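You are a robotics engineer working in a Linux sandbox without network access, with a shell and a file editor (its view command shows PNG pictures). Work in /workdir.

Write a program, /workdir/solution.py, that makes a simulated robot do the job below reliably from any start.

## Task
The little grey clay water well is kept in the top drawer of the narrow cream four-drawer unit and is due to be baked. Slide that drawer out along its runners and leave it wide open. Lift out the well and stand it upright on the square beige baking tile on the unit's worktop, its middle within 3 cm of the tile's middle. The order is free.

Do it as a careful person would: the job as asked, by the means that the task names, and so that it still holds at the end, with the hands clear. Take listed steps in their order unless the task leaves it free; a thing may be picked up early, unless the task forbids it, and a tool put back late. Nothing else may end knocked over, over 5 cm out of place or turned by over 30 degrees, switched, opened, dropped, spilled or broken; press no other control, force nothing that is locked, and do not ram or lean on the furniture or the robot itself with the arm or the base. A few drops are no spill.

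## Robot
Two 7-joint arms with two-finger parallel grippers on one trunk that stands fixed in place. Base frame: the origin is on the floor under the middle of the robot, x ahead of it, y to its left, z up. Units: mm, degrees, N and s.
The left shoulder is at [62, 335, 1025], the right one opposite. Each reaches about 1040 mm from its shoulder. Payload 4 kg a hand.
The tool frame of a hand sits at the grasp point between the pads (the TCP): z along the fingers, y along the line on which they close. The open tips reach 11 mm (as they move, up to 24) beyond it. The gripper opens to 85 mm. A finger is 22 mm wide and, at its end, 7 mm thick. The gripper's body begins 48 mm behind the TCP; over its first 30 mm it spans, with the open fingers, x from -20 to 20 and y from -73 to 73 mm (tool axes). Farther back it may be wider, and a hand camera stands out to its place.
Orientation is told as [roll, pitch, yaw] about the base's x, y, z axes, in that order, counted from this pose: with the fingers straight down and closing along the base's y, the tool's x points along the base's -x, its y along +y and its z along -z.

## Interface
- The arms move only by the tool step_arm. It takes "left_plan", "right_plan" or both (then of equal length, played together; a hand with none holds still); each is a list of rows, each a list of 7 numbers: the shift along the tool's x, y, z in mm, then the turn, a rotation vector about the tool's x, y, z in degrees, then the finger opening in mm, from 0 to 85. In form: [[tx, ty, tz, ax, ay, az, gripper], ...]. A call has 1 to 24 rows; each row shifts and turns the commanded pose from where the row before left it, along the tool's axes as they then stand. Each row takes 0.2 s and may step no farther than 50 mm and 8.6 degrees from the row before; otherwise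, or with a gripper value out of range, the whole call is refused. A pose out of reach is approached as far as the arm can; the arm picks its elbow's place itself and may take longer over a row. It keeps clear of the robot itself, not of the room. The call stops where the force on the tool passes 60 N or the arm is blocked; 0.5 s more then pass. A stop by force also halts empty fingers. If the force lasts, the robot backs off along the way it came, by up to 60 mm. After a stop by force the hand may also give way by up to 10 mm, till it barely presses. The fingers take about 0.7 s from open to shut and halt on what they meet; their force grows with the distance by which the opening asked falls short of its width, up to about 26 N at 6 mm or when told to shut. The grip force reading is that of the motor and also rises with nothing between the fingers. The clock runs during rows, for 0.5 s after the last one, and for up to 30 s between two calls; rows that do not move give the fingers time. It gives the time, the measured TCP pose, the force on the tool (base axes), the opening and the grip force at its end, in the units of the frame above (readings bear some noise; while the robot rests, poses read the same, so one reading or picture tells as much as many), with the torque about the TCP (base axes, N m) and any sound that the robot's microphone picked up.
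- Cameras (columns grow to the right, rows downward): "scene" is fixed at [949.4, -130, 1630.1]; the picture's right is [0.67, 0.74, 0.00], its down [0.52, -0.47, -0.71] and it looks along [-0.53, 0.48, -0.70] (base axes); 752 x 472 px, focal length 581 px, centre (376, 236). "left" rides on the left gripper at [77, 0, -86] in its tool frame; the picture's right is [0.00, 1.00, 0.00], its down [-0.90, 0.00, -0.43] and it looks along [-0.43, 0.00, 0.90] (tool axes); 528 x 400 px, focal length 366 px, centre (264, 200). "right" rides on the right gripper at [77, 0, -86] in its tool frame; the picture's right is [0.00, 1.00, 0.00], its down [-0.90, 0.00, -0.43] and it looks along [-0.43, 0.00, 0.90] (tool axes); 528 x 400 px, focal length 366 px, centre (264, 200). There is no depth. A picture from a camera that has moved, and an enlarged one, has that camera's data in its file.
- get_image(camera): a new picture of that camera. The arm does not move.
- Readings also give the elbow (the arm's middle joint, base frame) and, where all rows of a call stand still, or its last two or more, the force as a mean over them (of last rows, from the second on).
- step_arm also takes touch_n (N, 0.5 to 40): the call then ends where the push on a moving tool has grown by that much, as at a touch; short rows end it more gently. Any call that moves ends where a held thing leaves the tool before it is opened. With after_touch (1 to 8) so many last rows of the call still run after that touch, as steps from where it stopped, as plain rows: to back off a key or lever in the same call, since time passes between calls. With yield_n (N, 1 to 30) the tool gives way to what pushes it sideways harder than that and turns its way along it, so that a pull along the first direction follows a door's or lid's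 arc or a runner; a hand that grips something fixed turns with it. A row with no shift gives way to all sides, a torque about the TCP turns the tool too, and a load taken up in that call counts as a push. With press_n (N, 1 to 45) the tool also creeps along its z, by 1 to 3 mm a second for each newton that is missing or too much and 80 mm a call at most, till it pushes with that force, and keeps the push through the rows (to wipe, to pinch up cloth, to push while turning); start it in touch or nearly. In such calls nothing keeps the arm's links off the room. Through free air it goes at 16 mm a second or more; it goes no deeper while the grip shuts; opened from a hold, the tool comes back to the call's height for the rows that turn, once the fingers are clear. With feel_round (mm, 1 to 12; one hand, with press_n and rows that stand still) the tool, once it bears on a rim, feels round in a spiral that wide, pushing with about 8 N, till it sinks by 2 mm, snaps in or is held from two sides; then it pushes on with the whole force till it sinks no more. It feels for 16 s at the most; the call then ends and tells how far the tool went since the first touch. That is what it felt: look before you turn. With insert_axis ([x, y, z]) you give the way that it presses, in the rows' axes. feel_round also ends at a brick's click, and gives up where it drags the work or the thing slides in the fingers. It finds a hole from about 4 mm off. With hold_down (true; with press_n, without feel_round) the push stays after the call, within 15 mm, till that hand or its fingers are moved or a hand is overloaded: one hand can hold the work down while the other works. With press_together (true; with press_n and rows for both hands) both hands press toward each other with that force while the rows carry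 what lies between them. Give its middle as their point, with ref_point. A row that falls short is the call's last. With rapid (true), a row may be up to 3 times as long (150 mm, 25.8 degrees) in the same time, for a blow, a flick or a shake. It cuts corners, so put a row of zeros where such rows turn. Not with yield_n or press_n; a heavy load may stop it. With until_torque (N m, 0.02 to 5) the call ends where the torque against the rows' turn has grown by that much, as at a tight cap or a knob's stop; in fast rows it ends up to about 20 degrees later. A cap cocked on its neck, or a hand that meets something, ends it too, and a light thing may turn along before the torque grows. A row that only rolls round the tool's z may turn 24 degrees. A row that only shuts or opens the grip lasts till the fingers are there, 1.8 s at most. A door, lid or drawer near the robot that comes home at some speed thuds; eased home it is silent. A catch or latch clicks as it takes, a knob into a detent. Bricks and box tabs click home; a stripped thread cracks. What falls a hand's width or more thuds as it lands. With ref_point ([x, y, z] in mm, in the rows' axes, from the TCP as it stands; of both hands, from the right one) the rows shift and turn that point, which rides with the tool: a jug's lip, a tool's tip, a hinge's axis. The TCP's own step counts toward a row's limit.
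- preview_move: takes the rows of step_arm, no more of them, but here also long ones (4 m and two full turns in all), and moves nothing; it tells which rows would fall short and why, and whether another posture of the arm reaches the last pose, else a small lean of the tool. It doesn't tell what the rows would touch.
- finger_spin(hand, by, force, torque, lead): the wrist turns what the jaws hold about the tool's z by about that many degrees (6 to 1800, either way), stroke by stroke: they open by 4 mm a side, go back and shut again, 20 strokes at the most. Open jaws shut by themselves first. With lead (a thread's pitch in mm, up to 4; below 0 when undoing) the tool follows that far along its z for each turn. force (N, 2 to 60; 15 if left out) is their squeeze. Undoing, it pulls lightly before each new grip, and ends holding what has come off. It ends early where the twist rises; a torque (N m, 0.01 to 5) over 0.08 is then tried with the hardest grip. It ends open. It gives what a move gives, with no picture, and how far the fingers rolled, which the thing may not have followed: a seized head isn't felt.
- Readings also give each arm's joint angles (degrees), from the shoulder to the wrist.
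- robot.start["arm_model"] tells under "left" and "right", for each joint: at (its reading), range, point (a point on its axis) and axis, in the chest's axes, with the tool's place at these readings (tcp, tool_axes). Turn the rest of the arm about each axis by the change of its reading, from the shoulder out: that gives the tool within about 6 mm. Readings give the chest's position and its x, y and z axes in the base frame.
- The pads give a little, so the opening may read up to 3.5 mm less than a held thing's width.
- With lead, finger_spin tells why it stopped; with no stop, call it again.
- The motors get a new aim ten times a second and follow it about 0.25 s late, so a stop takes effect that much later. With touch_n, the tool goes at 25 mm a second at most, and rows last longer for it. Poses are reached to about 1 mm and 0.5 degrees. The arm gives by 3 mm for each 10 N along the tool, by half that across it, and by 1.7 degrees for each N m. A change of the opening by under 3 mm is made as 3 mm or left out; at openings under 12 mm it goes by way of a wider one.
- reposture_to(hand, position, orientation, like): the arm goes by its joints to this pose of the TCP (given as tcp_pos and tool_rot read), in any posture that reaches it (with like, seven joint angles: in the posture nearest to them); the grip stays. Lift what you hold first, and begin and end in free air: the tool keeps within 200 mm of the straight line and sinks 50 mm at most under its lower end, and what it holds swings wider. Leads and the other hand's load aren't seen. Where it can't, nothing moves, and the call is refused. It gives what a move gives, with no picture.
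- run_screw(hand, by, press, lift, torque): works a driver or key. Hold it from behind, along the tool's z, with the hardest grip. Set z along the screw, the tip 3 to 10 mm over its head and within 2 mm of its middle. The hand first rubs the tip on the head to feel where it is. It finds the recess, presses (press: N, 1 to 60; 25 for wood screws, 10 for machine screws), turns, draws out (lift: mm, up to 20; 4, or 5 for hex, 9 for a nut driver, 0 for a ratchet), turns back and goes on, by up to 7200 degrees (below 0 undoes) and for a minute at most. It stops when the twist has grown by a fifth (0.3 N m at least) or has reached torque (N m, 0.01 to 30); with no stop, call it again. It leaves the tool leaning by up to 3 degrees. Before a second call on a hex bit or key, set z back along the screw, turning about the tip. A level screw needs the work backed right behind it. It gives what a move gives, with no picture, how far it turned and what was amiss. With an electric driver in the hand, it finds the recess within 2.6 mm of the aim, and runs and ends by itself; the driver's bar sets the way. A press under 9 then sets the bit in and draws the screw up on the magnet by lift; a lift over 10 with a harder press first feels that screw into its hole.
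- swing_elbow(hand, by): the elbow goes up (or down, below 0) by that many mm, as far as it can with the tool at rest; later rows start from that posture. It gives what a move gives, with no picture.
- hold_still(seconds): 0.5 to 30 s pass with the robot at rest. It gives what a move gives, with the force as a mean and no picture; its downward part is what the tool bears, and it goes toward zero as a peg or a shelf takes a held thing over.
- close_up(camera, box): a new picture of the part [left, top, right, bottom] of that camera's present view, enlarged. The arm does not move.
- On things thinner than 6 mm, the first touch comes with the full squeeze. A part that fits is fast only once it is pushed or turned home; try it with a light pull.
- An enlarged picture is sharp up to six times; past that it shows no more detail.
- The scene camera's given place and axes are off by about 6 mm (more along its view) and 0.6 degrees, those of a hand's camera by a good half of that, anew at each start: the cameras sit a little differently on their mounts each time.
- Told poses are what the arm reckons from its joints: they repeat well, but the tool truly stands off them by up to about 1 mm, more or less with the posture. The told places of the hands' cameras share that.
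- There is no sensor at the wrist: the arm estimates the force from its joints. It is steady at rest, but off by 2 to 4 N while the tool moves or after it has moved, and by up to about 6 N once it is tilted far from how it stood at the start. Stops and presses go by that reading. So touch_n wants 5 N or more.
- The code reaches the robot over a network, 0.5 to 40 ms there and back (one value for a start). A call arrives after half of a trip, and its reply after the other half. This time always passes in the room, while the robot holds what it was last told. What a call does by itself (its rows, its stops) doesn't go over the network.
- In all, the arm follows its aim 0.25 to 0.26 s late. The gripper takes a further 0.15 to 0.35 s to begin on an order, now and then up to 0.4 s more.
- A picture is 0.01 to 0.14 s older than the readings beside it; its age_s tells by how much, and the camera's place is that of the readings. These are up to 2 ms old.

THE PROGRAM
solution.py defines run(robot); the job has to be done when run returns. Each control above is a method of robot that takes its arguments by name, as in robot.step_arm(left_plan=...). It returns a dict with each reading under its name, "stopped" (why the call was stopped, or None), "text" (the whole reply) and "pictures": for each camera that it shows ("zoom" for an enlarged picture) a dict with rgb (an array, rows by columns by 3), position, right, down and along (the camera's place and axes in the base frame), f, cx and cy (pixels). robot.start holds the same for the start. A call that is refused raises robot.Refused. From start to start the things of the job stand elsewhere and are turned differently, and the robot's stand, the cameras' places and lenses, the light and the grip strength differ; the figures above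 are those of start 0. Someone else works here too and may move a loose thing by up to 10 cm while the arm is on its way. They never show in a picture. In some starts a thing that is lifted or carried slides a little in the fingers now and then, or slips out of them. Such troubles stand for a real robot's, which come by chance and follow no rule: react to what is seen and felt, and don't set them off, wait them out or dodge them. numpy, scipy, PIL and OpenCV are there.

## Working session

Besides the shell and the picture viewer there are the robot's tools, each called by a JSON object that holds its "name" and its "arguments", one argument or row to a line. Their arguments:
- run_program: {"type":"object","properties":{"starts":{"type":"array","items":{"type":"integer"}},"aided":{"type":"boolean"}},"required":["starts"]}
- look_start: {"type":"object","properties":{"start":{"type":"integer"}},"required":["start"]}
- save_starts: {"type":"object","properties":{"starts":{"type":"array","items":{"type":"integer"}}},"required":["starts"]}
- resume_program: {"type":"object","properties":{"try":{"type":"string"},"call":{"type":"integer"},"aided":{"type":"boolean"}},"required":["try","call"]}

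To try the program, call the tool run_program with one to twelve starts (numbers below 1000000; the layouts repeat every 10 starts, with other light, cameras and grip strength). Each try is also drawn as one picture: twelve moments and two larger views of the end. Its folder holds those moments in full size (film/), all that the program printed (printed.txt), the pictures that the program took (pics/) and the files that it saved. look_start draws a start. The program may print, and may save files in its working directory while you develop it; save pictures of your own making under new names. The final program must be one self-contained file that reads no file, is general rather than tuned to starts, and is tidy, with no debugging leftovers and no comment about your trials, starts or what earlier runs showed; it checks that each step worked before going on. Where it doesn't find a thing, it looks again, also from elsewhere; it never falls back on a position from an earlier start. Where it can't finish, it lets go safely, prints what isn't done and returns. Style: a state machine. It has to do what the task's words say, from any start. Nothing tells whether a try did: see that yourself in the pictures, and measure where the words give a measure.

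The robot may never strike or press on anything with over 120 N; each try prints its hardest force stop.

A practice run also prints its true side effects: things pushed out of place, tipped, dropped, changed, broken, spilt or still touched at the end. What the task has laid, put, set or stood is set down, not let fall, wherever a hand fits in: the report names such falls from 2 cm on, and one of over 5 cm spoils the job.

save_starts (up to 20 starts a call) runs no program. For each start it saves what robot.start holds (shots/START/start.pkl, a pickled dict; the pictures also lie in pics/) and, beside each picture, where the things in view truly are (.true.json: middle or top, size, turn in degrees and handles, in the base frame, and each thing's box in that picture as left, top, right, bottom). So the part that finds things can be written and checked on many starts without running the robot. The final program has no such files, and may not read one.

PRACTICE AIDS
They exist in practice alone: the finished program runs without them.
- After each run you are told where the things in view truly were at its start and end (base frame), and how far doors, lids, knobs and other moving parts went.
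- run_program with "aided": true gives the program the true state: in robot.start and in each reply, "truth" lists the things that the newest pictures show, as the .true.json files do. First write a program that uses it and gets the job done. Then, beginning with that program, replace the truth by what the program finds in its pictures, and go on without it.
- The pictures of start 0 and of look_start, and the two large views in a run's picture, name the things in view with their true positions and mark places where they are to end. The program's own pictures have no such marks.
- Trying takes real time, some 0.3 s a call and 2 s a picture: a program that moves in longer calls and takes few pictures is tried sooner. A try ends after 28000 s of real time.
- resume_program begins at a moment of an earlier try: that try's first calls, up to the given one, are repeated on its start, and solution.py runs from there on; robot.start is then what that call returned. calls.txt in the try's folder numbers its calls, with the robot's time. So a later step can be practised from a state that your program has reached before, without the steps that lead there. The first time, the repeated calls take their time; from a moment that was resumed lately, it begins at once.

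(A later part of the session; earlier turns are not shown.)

```bash
cd /workdir/dev; ls; wc -l p*.py; cat build.sh; cat p00_head.py p10_geom.py
```

```text
aid_job.py
build.sh
c1.py
c2.py
c3.py
c4.py
c5.py
c6.py
c7.py
common.py
dbg.py
ev.py
ex1.py
ex2.py
ex3.py
lib.py
lib0.py
m_left0.png
m_left1.png
m_right0.png
m_right1.png
m_scene0.png
m_scene1.png
p00_head.py
p10_geom.py
p20_plan.py
p30_view.py
p40_sight.py
p50_rig.py
p60_job.py
r1.png
r1.py
r2.png
r2.py
r3.py
r4.py
show.py
summ.py
t1.py
t10.out
t10.py
t2.py
t3.py
t4.py
t5.py
t6.py
t7.py
t8.py
t9.py
test.py
   39 p00_head.py
  196 p10_geom.py
  493 p20_plan.py
   66 p30_view.py
  258 p40_sight.py
   93 p50_rig.py
  437 p60_job.py
 1582 total
#!/bin/bash
cd /workdir/dev; cat p00_head.py p10_geom.py p20_plan.py p30_view.py p40_sight.py p50_rig.py p60_job.py "$@" > ../solution.py; python -c "exec(open('../solution.py').read())" && wc -l ../solution.py
"""Open the top drawer of the four-drawer unit and stand the clay well on the baking tile.

The job runs as a state machine (class Job). Places are measured in the pictures at every start;
only the sizes of the furniture, the well, the tile and the robot are given here.
Units are mm, degrees and N. The unit's frame has its origin on the floor under the shut handle of
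the top drawer, its first axis into the unit, its second to the left and its third up.
"""
from collections import Counter
from dataclasses import dataclass, replace
from enum import Enum

import cv2
import numpy as np
from scipy.spatial.transform import Rotation

# The unit, in its own frame.
WORKTOP_Z, WORKTOP_UNDER_Z, WORKTOP_FRONT, WORKTOP_BACK = 870.0, 832.0, 12.0, 585.0
HALF_WIDTH = 150.0
HANDLE_Z, HANDLE_LENGTH, HANDLE_THICKNESS = 761.0, 160.0, 12.0
DRAWER_FACE, DRAWER_INSIDE, DRAWER_HALF_WIDTH = 40.0, 68.0, 104.0
DRAWER_FLOOR_Z, DRAWER_RIM_Z, DRAWER_TRAVEL = 728.0, 802.0, 445.0
LOW_THINGS_Z = 888.0  # the top of what lies flat on the worktop
TILE_SIDE, TILE_Z, TRIVET_RADIUS = 150.0, 876.0, 90.0

# The well, from the middle of its underside.
DISC_RADIUS, RING_RADIUS, RING_HEIGHT, BORE_RADIUS = 21.0, 16.0, 22.5, 11.5
POST_OFFSET, POST_HEIGHT, BAR_HEIGHT, CRANK_REACH = 14.3, 50.0, 47.0, 24.0
LYING_TILT = 103.0  # on its side it rests on the rims of disc and ring

# The hands.
ARM_SLACK = 3.0  # of the full stretch, left unused
HANDLE_TILT, HANDLE_DEPTH, HANDLE_STANDOFF = 52.0, 7.0, 130.0
HANDLE_OPENING, HANDLE_RELEASE, FULL_OPENING = 38.0, 26.0, 85.0
WIDE_OPENING, NARROW_OPENING = 60.0, 45.0
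TIP_REACH, PAD_HALF_WIDTH, PAD_GAP = 23.3, 11.0, 8.0
HOVER, FIRST_LIFT = 70.0, 12.0
LEAST_MARGIN, AMPLE_MARGIN = 3.0, 14.0
CAMERA_PLACE = np.array([77.0, 0.0, -86.0])  # in the tool frame
CAMERA_SIGHT = np.array([-0.33, 0.0, 0.944])  # a line of sight that passes well over the fingertips


# ---------------------------------------------------------------- geometry

UP = np.array([0.0, 0.0, 1.0])
FINGERS_DOWN = np.diag([-1.0, 1.0, -1.0])
HANDS = ("left", "right")


def other_than(hand):
    return HANDS[1 - HANDS.index(hand)]


def unit(v):
    v = np.asarray(v, float)
    return v / np.maximum(np.linalg.norm(v, axis=-1, keepdims=True), 1e-9)


def turn(axis, degrees):
    return Rotation.from_rotvec(unit(axis) * degrees, degrees=True).as_matrix()


def heading(degrees):
    return np.array([np.cos(np.radians(degrees)), np.sin(np.radians(degrees)), 0.0])


def bearing(v):
    return float(np.degrees(np.arctan2(v[1], v[0])))


def angle_between(a, b):
    return float(np.degrees(np.arccos(np.clip(unit(a) @ unit(b), -1.0, 1.0))))


def axes_from(z, x):
    """Right-handed axes (as columns) with this z, and x as near to the given one as it can be."""
    z = unit(z)
    x = unit(x - z * (x @ z))
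    return np.column_stack([x, np.cross(z, x), z])


def leaning(tilt, towards):
    """Tool axes for fingers that point `tilt` degrees off straight down, with the camera on top."""
    return turn(UP, towards) @ turn([0, 1, 0], -tilt) @ np.diag([1.0, -1.0, -1.0])


def rotation_error(now, goal):
    return Rotation.from_matrix(goal @ np.swapaxes(now, -1, -2)).as_rotvec()


def between(start, end, step, swing):
    """Poses on the straight way from start (left out) to end, at most step mm and swing degrees apart."""
    (p0, r0), (p1, r1) = start, end
    spin = rotation_error(r0, r1)
    count = max(1, int(np.ceil(max(np.linalg.norm(p1 - p0) / step, np.degrees(np.linalg.norm(spin)) / swing))))
    return [(p0 + (p1 - p0) * k / count, Rotation.from_rotvec(spin * k / count).as_matrix() @ r0)
            for k in range(1, count + 1)]


def along_way(start, way, step, swing):
    poses = []
    for end in way:
        poses += between(start, end, step, swing)
        start = end
    return poses


def box_distance(points, boxes):
    """Signed distance of each point from the nearest box; boxes are rows of low and high corners."""
    nearest = np.full(points.shape[:-1], np.inf)
    for low, high in boxes:
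        outside = np.maximum(low - points, points - high)
        distance = np.linalg.norm(np.maximum(outside, 0), axis=-1) + np.minimum(outside.max(-1), 0)
        nearest = np.minimum(nearest, distance)
    return nearest


# ---------------------------------------------------------------- the arms

def tool_spheres(opening):
    """The gripper and its cameras as spheres (x, y, z, radius) in the tool frame."""
    half = opening / 2
    tip = 24.0 - 13.0 * (opening / 85.0) ** 3
    spheres = [(0, 0, z, 39) for z in (-118, -145, -175, -205, -235, -265)]
    spheres += [(80, 0, -103, 24), (52, 0, -120, 12)]
    for side in (-1, 1):
        finger = [(7.5, half + 3.5, tip - 3.5, 4), (6.5, half + 4.5, tip - 14, 5), (5, half + 7, tip - 26, 7)]
        links = [(5, half + 12, tip - 38, 10)]
        for k in (0, 1 / 3, 2 / 3, 1):
            links += [(5, (half + 22) * (1 - k) + 58 * k, (tip - 50) * (1 - k) - 76 * k, 11),
                      (11, (half + 6) * (1 - k) + 13 * k, (tip - 46) * (1 - k) - 76 * k, 9)]
        spheres += [(x * across, side * y, z, radius) for x, y, z, radius in finger + links for across in (-1, 1)]
        spheres += [(0, side * 20, -80, 24), (-40, side * 6, -97, 16), (-40, side * 6, -117, 16),
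                    (54, side * 22, -155, 25)]
    return np.array(spheres, float)


class Arm:
    """Kinematics of one arm. Joint angles are in degrees; all methods take batches."""

    def __init__(self, start, hand):
        model = start["arm_model"][hand]
        chest, axes = np.array(start["chest position"]), np.array(start["chest axes"])
        self.at = np.array(model["at"], float)
        self.low, self.high = np.array(model["range"], float).T
        self.points = chest + np.array(model["point"]) @ axes
        self.axes = unit(np.array(model["axis"]) @ axes)
        self.tcp = chest + np.array(model["tcp"]) @ axes
        self.tool = (np.array(model["tool_axes"]) @ axes).T
        self.shoulder = np.array([*self.points[0, :2], self.points[1, 2]])
        self.upper, self.fore, self.wrist = (np.linalg.norm(b - a) for a, b in (
            (self.points[1], self.points[3]), (self.points[3], self.points[5]), (self.points[5], self.tcp)))
        _, straight_axes, _, straight_tool = self.chain(np.zeros((1, 7)))
        self.signs = np.sign(straight_axes[0].sum(axis=1))
        self.straight_tool = straight_tool[0]

    def chain(self, q):
        """Joint points, joint axes, TCP and tool axes."""
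        rot, shift = np.tile(np.eye(3), (len(q), 1, 1)), np.zeros((len(q), 3))
        points, axes = [], []
        for j in range(7):
            points.append(rot @ self.points[j] + shift)
            axes.append(rot @ self.axes[j])
            rot = rot @ Rotation.from_rotvec(np.radians(q[:, j:j + 1] - self.at[j]) * self.axes[j]).as_matrix()
            shift = points[-1] - rot @ self.points[j]
        return np.stack(points, 1), np.stack(axes, 1), rot @ self.tcp + shift, rot @ self.tool

    def pose(self, q):
        _, _, tcp, tool = self.chain(q[None])
        return tcp[0], tool[0]

    def settle(self, q, position, rotation, rounds=4):
        """The postures nearest to q that reach the pose, and how far each still misses it."""
        for done in range(rounds + 1):
            points, axes, tcp, tool = self.chain(q)
            error = np.hstack([position - tcp, 300 * rotation_error(tool, rotation)])
            if done == rounds:
                return q, np.linalg.norm(error, axis=1)
            jacobian = np.concatenate([np.cross(axes, tcp[:, None] - points), 300 * axes], axis=2)
            gram = np.swapaxes(jacobian, 1, 2) @ jacobian + 25 * np.eye(6)
            step = np.degrees(jacobian @ np.linalg.solve(gram, error[..., None]))[..., 0]
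            q = np.clip(q + np.clip(step, -20, 20), self.low, self.high)

    def postures(self, position, rotation):
        """Postures that reach the pose, with the elbow anywhere from straight up to level."""
        reach = position - self.wrist * rotation[:, 2] - self.shoulder
        span = np.linalg.norm(reach)
        if not 250 < span < self.upper + self.fore - ARM_SLACK:
            return np.zeros((0, 7))
        out = (span ** 2 + self.upper ** 2 - self.fore ** 2) / (2 * span)
        ring = axes_from(reach, UP) @ [[1, 0], [0, 1], [0, 0]]
        swivel = np.radians(np.arange(-90, 91, 15))
        elbow = out * reach / span + np.sqrt(self.upper ** 2 - out ** 2) * (
            np.column_stack([np.cos(swivel), np.sin(swivel)]) @ ring.T)
        upper, fore = unit(elbow), unit(reach - elbow)
        hinge = unit(np.cross(upper, fore))
        first = self._zyz(np.stack([np.cross(hinge, upper), hinge, upper], axis=2))
        forearm = np.stack([np.cross(hinge, fore), hinge, fore], axis=2)
        last = self._zyz(np.swapaxes(forearm, 1, 2) @ rotation @ self.straight_tool.T)
        bend = np.degrees(np.arccos(np.clip((upper * fore).sum(1, keepdims=True), -1, 1)))
        q = np.vstack([np.hstack([first, bend, wrist]) for wrist in (last, last * [1, -1, 1] + [180, 0, 180])])
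        q, miss = self.settle((q * self.signs + 180) % 360 - 180, position, rotation)
        return q[(miss < 2) & (self.joint_room(q) > 3)]

    @staticmethod
    def _zyz(m):
        return np.degrees(np.column_stack([np.arctan2(m[:, 1, 2], m[:, 0, 2]), np.arccos(np.clip(m[:, 2, 2], -1, 1)),
                                           np.arctan2(m[:, 2, 1], -m[:, 2, 0])]))

    def follow(self, q, poses):
        """Postures (pose, start, joint) while the tool runs through the poses, and how far each pose is missed."""
        trail, misses = [], []
        for position, rotation in poses:
            q, miss = self.settle(q, position, rotation, rounds=3)
            trail.append(q)
            misses.append(miss)
        return np.array(trail), np.array(misses)

    def joint_room(self, q):
        return np.minimum(q - self.low, self.high - q).min(axis=-1)

    def link_spheres(self, points, axes):
        """Centres and radii of spheres that cover the upper arm, the elbow, the forearm and the wrist."""
        shoulder, elbow, wrist = points[:, 1], points[:, 3], points[:, 5]
        centres = [shoulder + (elbow - shoulder) * k for k in (0.3, 0.47, 0.64, 0.82)]
        centres += [elbow + (wrist - elbow) * k for k in (0.2, 0.4, 0.6, 0.8)]
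        centres += [elbow + axes[:, 3] * side for side in (-35, 35)] + [wrist + axes[:, 5] * side for side in (-30, 30)]
        return np.stack(centres, 1), np.array([55.0] * 4 + [50.0] * 4 + [55.0] * 2 + [45.0] * 2)

    def all_spheres(self, q, opening):
        """The link spheres, followed by a coarse cover of the gripper."""
        points, axes, tcp, tool = self.chain(q)
        centres, radii = self.link_spheres(points, axes)
        cover = np.array([(0, 0, 0, opening / 2 + 18), (0, 0, -65, 72), (35, 0, -130, 72), (0, 0, -225, 45)])
        hand = tcp[:, None] + cover[:, :3] @ np.swapaxes(tool, 1, 2)
        return np.concatenate([centres, hand], axis=1), np.concatenate([radii, cover[:, 3]])
```

```bash
cd /workdir/dev; cat p30_view.py p40_sight.py
```

```text
# ---------------------------------------------------------------- pictures

def ramp(value, low, high):
    return np.clip((value - low) / (high - low), 0.0, 1.0)


def line(start, end, count):
    return np.linspace(np.array(start, float), np.array(end, float), count)


def search(score, guess, spans, steps=9, rounds=3):
    """Coarse-to-fine grid search. score takes rows of parameters; returns the best row and its score."""
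    best, spans = np.array(guess, float), np.array(spans, float)
    grid = np.stack(np.meshgrid(*[np.linspace(-1, 1, steps)] * len(best)), axis=-1).reshape(-1, len(best))
    for _ in range(rounds):
        rows = best + grid * spans
        scores = score(rows)
        best, spans = rows[np.argmax(scores)], spans * 2.5 / (steps - 1)
    return best, float(scores.max())


class View:
    """A picture with its camera. What the hand's own fingers hide is marked as unseen."""

    def __init__(self, picture, camera_error=0.0, hand_pose=None, opening=FULL_OPENING):
        self.rgb = np.ascontiguousarray(picture["rgb"])
        self.position = np.array(picture["position"], float) + camera_error
        self.axes = np.column_stack([picture["right"], picture["down"], picture["along"]])
        self.focal, self.centre = picture["f"], np.array([picture["cx"], picture["cy"]]) - 0.5
        self.seen = np.ones(self.rgb.shape[:2], np.uint8)
        red, green, blue = cv2.split(np.log(cv2.GaussianBlur(self.rgb.astype(np.float32), (0, 0), 0.7) + 10))
        self.light, self.redness, self.yellowness = (red + green + blue) / 3, red - green, green - blue
        if hand_pose is not None:
            self._hide_fingers(*hand_pose, opening / 2)

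    def _hide_fingers(self, tcp, tool, half):
        tip = 25.5 - 13.0 * (half / 42.5) ** 3
        for side in (-1, 1):
            pad = [(x, side * y, z) for x in (-12, 12) for y in (half - 1, half + 12) for z in (tip, tip - 44)]
            link = [(x, side * y, z) for x in (-18, 18) for y, z in
                    ((half - 1, tip - 42), (half + 32, tip - 42), (75, -60), (5, -52))]
            for part in (pad, link):
                outline = cv2.convexHull(self.project(tcp + np.array(part) @ tool.T).astype(np.int32))
                cv2.fillConvexPoly(self.seen, outline, 0)

    def project(self, points):
        local = (np.asarray(points, float) - self.position) @ self.axes
        return np.clip(self.centre + self.focal * local[..., :2] / np.maximum(local[..., 2:], 5.0), -9999, 9999)

    def on_level(self, pixel, height):
        """Where the line of sight through the pixel meets the level plane."""
        ray = self.axes @ np.append((np.asarray(pixel) - self.centre) / self.focal, 1.0)
        return self.position + ray * (height - self.position[2]) / min(ray[2], -1e-6)

    def sample(self, image, points):
        """The values of an image of this view at a table of points, and which of the points are seen."""
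        at = self.project(points).astype(np.float32)
        return (cv2.remap(image, at, None, cv2.INTER_LINEAR, borderMode=cv2.BORDER_REPLICATE),
                cv2.remap(self.seen, at, None, cv2.INTER_NEAREST) > 0)

    def contrast(self, image, high, low, scale):
        """For each row of point pairs, the share of pairs at which the image steps down by clearly more than scale."""
        (above, seen_above), (below, seen_below) = self.sample(image, high), self.sample(image, low)
        return (np.tanh((above - below) / scale) * (seen_above & seen_below)).mean(axis=1)


def find_mount_error(view, tcp, tool):
    """How far the hand camera sits off its told place, in tool axes, from the edges of the open pads."""
    edges = [(line((11, 43.9, -25), (11, 43.9, 3), 12), (0, 0.7, 0)),  # round the pale flank of the pad
             (line((11, 49.2, -25), (11, 49.2, -9), 8), (0, -0.7, 0)),
             (line((11, 44.5, -27.5), (11, 48.5, -27.5), 8), (0, 0, 0.9)),
             (line((7, 42.1, 9), (-7, 42.1, 9), 6), (0, -0.7, 0)),  # its outline against the room
             (line((-11, 42.7, 3), (-11, 42.7, -11), 6), (0, -0.7, 0)),
             (line((11, 44.5, 6.6), (11, 48.5, 6.6), 4), (0, 0, 1.2))]
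    brighter, darker = (tcp + np.vstack([(points + sign * np.array(step)) * (1, side, 1) for points, step in edges
                                         for side in (-1, 1)]) @ tool.T for sign in (1, -1))

    def score(errors):
        shifts = (errors @ tool.T)[:, None]
        return view.contrast(view.light, brighter - shifts, darker - shifts, 0.6)

    return search(score, (0, 0, 0), (12, 12, 12), steps=25, rounds=2)


def placed(points, rows):
    """The points, turned about the upright axis and shifted by each row of (x, y, degrees)."""
    angles = np.radians(rows[:, 2:3])
    x, y, z = np.asarray(points, float).T
    return np.stack([rows[:, 0:1] + x * np.cos(angles) - y * np.sin(angles),
                     rows[:, 1:2] + x * np.sin(angles) + y * np.cos(angles), z + 0 * angles], axis=-1)


def level_grid(xs, ys, z):
    x, y = np.meshgrid(xs, ys)
    return np.stack([x, y, np.full(x.shape, z)], axis=-1)


def worktop_outline(depth):
    """Points at that depth inside the front edge and the right edge of the worktop."""
    return (line((WORKTOP_FRONT + depth, 10 - HALF_WIDTH, WORKTOP_Z), (WORKTOP_FRONT + depth, 480, WORKTOP_Z), 36),
            line((WORKTOP_FRONT + 10, depth - HALF_WIDTH, WORKTOP_Z),
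                 (WORKTOP_BACK - 10, depth - HALF_WIDTH, WORKTOP_Z), 36))


def find_unit(views):
    """The unit's place (x, y, yaw), from the front right corner of the wooden worktop, and how well it fits."""
    cell = 8.0
    xs, ys = np.arange(-200, 1600, cell), np.arange(-1100, 1300, cell)
    total, count = np.zeros((2, len(ys), len(xs)), np.float32)
    for view in views:
        excess = view.redness - np.percentile(view.redness, 15)
        wood = (ramp(excess, 0.07, 0.12) * ramp(view.yellowness, 0.14, 0.2) * (excess < 0.36)).astype(np.float32)
        wood, seen = view.sample(wood, level_grid(xs, ys, WORKTOP_Z))
        total += (2 * wood - 1) * seen
        count += seen

    def wood_at(depths, rows):
        points = placed(np.vstack([edge for depth in depths for edge in worktop_outline(depth)]), rows)
        at = ((points[..., :2] - (xs[0], ys[0])) / cell).astype(np.float32)
        return cv2.remap(total / np.maximum(count, 1), at, None, cv2.INTER_LINEAR).mean(axis=1)

    places = level_grid(np.arange(250, 1000, 25), np.arange(-700, 701, 25), 0).reshape(-1, 3)
    rough = []
    for yaw in range(-100, 101, 5):
        scores = wood_at((15, 45), places + (0, 0, yaw)) - wood_at((-35, -65), places + (0, 0, yaw))
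        rough.append((scores.max(), *places[np.argmax(scores), :2], yaw))
    guess = Room(max(rough)[1:3], max(rough)[3])
    seam = line((WORKTOP_FRONT + 10, HALF_WIDTH, WORKTOP_Z), (140, HALF_WIDTH, WORKTOP_Z), 10)

    def outline_seen(view, depth):
        """Where an edge's face is turned to the camera, its lower rim is what stands out against the room."""
        facing = guess.to_unit(view.position)[:2] < (WORKTOP_FRONT, -HALF_WIDTH)
        return np.vstack([edge - UP * (WORKTOP_Z - WORKTOP_UNDER_Z) * shows
                          for edge, shows in zip(worktop_outline(depth), facing)])

    def score(rows):
        edges = sum(view.contrast(view.redness, placed(outline_seen(view, gap), rows),
                                  placed(outline_seen(view, -gap), rows), 0.08) for view in views for gap in (4, 12))
        joint = sum(view.contrast(view.light, placed(seam + (0, gap, 0), rows), placed(seam, rows), 0.2)
                    for view in views for gap in (-7, 7))
        return edges / 2 + joint / 8

    return search(score, max(rough)[1:], (56, 56, 7), steps=17)


def find_handle(view, room):
    """The handle's place (x, y, yaw), from the steel bar against the cream front, and how well it fits.

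    It is sought from where it is thought to be back to where it is with the drawer shut.
    """
    def fit_near(u, v):
        sight = room.to_unit(view.position) - (u, v, HANDLE_Z)
        across = unit(np.cross(sight, (0, 1, 0)))
        bar = line((0, -70, HANDLE_Z), (0, 70, HANDLE_Z), 20)
        ends = np.array([(0, side, 0) for side in (-1, 1) for _ in range(10)])
        near_side = unit(sight * (1, 0, 1)) * (HANDLE_THICKNESS / 2 - 1)
        rims = (0, 0, HANDLE_Z) + near_side + np.tile(line(-3 * across, 3 * across, 10), (2, 1))
        steel = np.vstack([bar + 3.5 * across, bar - 3.5 * across, rims + ends * (HANDLE_LENGTH / 2 - 3)])
        cream = np.vstack([bar + 8.5 * across, bar - 8.5 * across, rims + ends * (HANDLE_LENGTH / 2 + 3)])
        return search(lambda rows: view.contrast(view.yellowness, placed(cream, rows), placed(steel, rows), 0.1),
                      (*room.to_base((u, v, 0))[:2], room.yaw), (36, 36, 5), steps=19)

    return max((fit_near(u, v) for u in np.arange(-room.pulled - 25, 51, 50) for v in (-25, 25)),
               key=lambda found: found[1])


def find_drawer(view, room):
    """The place (x, y, yaw) of the open drawer's handle, from the inner edges of the rim, and how well they fit."""
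    far = room.pulled - 30
    edges = [(line((DRAWER_INSIDE + 10, side * DRAWER_HALF_WIDTH, DRAWER_RIM_Z),
                   (far, side * DRAWER_HALF_WIDTH, DRAWER_RIM_Z), 24), (0, 2 * side, 0)) for side in (-1, 1)]
    edges += [(line((DRAWER_INSIDE, -90, DRAWER_RIM_Z), (DRAWER_INSIDE, 90, DRAWER_RIM_Z), 24), (-2, 0, 0))]
    rim, wall = (np.vstack([points + sign * np.array(step) for points, step in edges]) for sign in (1, -1))
    return search(lambda rows: view.contrast(view.light, placed(rim, rows), placed(wall, rows), 0.3),
                  (*room.handle(room.pulled)[:2], room.yaw), (12, 12, 2), steps=13)


def find_tile(view, room):
    """The tile's place (x, y, yaw), from its pale edges against the wood, and the share of its outline that shows.

    Where the picture leaves the place open, the one nearest to where the tile was last seen is taken.
    """
    def outline(half):
        side = line((half, -TILE_SIDE / 2 + 8, TILE_Z), (half, TILE_SIDE / 2 - 8, TILE_Z), 12)
        return placed(side, np.array([(0, 0, yaw) for yaw in (0, 90, 180, 270)])).reshape(-1, 3)

    def score(rows, gaps):
        fit = np.mean([view.contrast(warmth, placed(outline(TILE_SIDE / 2 + gap), rows),
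                                     placed(outline(TILE_SIDE / 2 - gap), rows), 0.08) for gap in gaps], axis=0)
        if room.tile is None:
            return fit
        return fit - 0.05 * np.tanh(np.linalg.norm(rows[:, :2] - room.tile[:2], axis=1) / 20)

    top = room.to_base(level_grid(np.arange(WORKTOP_FRONT, WORKTOP_BACK, 8), np.arange(-HALF_WIDTH, HALF_WIDTH, 8),
                                  WORKTOP_Z))
    (light, seen), (warmth, _) = (view.sample(image, top) for image in (view.light, view.redness + view.yellowness))
    if seen.sum() < 100:
        return None, 0.0
    wood = np.percentile(warmth[seen], 75)
    warmth = view.redness + view.yellowness
    not_tile = (view.light < np.percentile(light[seen], 75) - 0.6) | (warmth < wood - 0.3)
    warmth = cv2.GaussianBlur(np.where(not_tile, wood, np.minimum(warmth, wood)).astype(np.float32), (0, 0), 1.0)
    places = top[7:-7, 7:-7].reshape(-1, 3) * (1, 1, 0)
    rows = np.vstack([places + (0, 0, room.yaw + yaw) for yaw in range(-45, 45, 6)])
    return search(lambda rows: score(rows, (2.5, 6)), rows[np.argmax(score(rows, (10,)))], (12, 12, 6))


def find_trivet(view, room):
    """The middle of the darkest round patch of the trivet's size on the worktop."""
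    points = room.to_base(level_grid(np.arange(WORKTOP_FRONT, WORKTOP_BACK, 5), np.arange(-HALF_WIDTH, HALF_WIDTH, 5),
                                     LOW_THINGS_Z - 4))
    light, seen = view.sample(view.light, points)
    dark = (ramp(np.percentile(light, 75) - light, 0.4, 0.7) * seen).astype(np.float32)
    disc = cv2.getStructuringElement(cv2.MORPH_ELLIPSE, (2 * int(TRIVET_RADIUS / 5) + 1,) * 2).astype(np.float32)
    share = cv2.filter2D(dark, -1, disc / disc.sum(), borderType=cv2.BORDER_CONSTANT)
    return points[np.unravel_index(np.argmax(share), share.shape)], float(share.max())


class WellFinder:
    """Finds the well by drawing it in trial poses and comparing the drawings with the picture's colours."""

    GRAIN, PATCH, STAMP = 0.8, 100, 54  # mm a pixel; half sizes of the patch searched and of a drawing, in pixels
    WEIGHTS = (1.0, 0.5, 1.5)  # of grass, stone and timber

    def __init__(self, view, room):
        self.view, self.room = view, room
        red, yellow = view.redness, view.yellowness
        self.grass = ramp(yellow - 3 * red, 0.4, 0.9) * ramp(yellow, 0.45, 0.75) * view.seen
        self.timber = ramp(red, 0.40, 0.52) * ramp(yellow - 0.4 * red, 0.0, 0.15) * view.seen
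        self.grey = 1 - ramp(np.abs(red - 0.17) + np.abs(yellow - 0.16), 0.2, 0.35)

    def find(self):
        """The well that fits best, or None."""
        best_score, best = 0.0, None
        for pixel, floor in self.seeds():
            score, well = self.fit(pixel, floor)
            if score > best_score and well.fit > 0.3:
                best_score, best = score, well
            if well.fit > 0.5:
                break
        return best

    def seeds(self):
        """Pixels and floor heights of the likeliest spots of green or red-brown."""
        for image in (self.grass, self.timber):
            spots = cv2.dilate((image > 0.5).astype(np.uint8), np.ones((5, 5), np.uint8))
            _, _, stats, middles = cv2.connectedComponentsWithStats(spots)
            by_size = [index for index in np.argsort(-stats[1:, cv2.CC_STAT_AREA]) + 1
                       if stats[index, cv2.CC_STAT_AREA] > 45]
            floors = [(middles[index], self.room.floor_seen(self.view, middles[index])) for index in by_size]
            yield from [(pixel, floor) for pixel, floor in floors if floor is not None][:2]

    def fit(self, pixel, floor):
        """The score and pose that fit best near the pixel."""
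        middle = self.view.on_level(pixel, floor + 12)
        poses = [(yaw, 0, 0) for yaw in range(0, 180, 15)]
        poses += [(yaw, LYING_TILT, roll) for yaw in range(0, 360, 20) for roll in (60, 90, 120)]
        for yaw_step, roll_step in ((6, 12), (2, 6), (0, 0)):
            score, fit, middle, (yaw, tilt, roll) = self.match(middle, floor, poses)
            middle_pixel = self.view.project(middle - UP * 12)
            floor = self.room.floor_seen(self.view, middle_pixel) or floor
            middle = self.view.on_level(self.view.project(middle), floor + 12)
            poses = [(yaw + a * yaw_step, tilt, roll + b * roll_step)
                     for a in range(-2, 3) for b in ((-1, 0, 1) if tilt else (0,))]
        well = self.posed(middle, floor, (yaw, tilt, roll))
        well.fit = fit
        return score, well

    @staticmethod
    def posed(middle, floor, pose):
        yaw, tilt, roll = pose
        axes = turn(UP, yaw) @ turn([0, 1, 0], tilt) @ turn(UP, roll)
        base = middle - 15 * axes[:, 2]
        return Well(np.array([*base[:2], floor + DISC_RADIUS * np.sin(np.radians(tilt))]), axes, floor)

    def match(self, middle, floor, poses):
        """Slides a drawing of each pose over the picture round the point; returns the best match."""
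        centre = self.view.project(middle + UP * 10)
        scale = (middle - self.view.position) @ self.view.axes[:, 2] / self.view.focal / self.GRAIN
        warp = np.column_stack([scale * np.eye(2), self.PATCH - scale * centre])
        grass, grey, timber, light, seen = (
            cv2.warpAffine(image.astype(np.float32), warp, (2 * self.PATCH + 1,) * 2)
            for image in (self.grass, self.grey, self.timber, self.view.light, self.view.seen))
        stone = grey * ramp(np.percentile(light, 80) - light, 0.1, 0.35)
        evidence = np.dstack([(2 * image - 1) * weight * seen
                              for image, weight in zip((grass, stone, timber), self.WEIGHTS)]).astype(np.float32)
        matches = []
        for pose in poses:
            drawing = self.draw(self.posed(middle, floor, pose), centre, scale)
            _, score, _, at = cv2.minMaxLoc(cv2.matchTemplate(evidence, drawing, cv2.TM_CCORR))
            matches.append((score, score / max((drawing * self.WEIGHTS).sum(), 1), at, pose))
        score, fit, at, pose = max(matches)
        shift = (np.array(at) + self.STAMP - self.PATCH) / scale
        return score, fit, self.view.on_level(self.view.project(middle) + shift, floor + 12), pose

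    def draw(self, well, centre, scale):
        """The well as the camera would see it: one layer each for grass, stone and timber."""
        drawing = np.zeros((2 * self.STAMP + 1, 2 * self.STAMP + 1, 3), np.uint8)
        angles = np.linspace(0, 2 * np.pi, 16, endpoint=False)

        def pixels(points):
            at = (self.view.project(well.base + np.array(points) @ well.axes.T) - centre) * scale + self.STAMP
            return np.round(at * 16).astype(np.int32)

        def drum(radius, heights, colour):
            rims = [np.column_stack([radius * np.cos(angles), radius * np.sin(angles), z + 0 * angles]) for z in heights]
            cv2.fillConvexPoly(drawing, cv2.convexHull(pixels(np.vstack(rims))), colour, shift=4)

        def rod(start, end, thickness, colour):
            cv2.line(drawing, *map(tuple, pixels([start, end]).tolist()), colour, round(thickness / self.GRAIN), shift=4)

        height = (self.view.position - well.base) @ well.axes[:, 2]
        parts = [lambda: drum(DISC_RADIUS - 0.5, (0, 2), (1, 0, 0)),
                 lambda: drum(RING_RADIUS - 0.5, (2, RING_HEIGHT), (0, 1, 0)),
                 lambda: drum(BORE_RADIUS, (RING_HEIGHT,), (0, 0, 0)) if height > RING_HEIGHT else None,
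                 lambda: [rod((x, 0, RING_HEIGHT + 2), (x, 0, BAR_HEIGHT), 3.2, (0, 0, 1))
                          for x in (-POST_OFFSET, POST_OFFSET)],
                 lambda: rod((-POST_OFFSET - 1, 0, BAR_HEIGHT), (POST_OFFSET + 1, 0, BAR_HEIGHT), 3.2, (0, 0, 1)),
                 lambda: rod((-3, 0, BAR_HEIGHT), (3, 0, BAR_HEIGHT), 6.4, (0, 0, 0))]
        for part in parts if height > 0 else parts[::-1]:
            part()
        return drawing.astype(np.float32)
```

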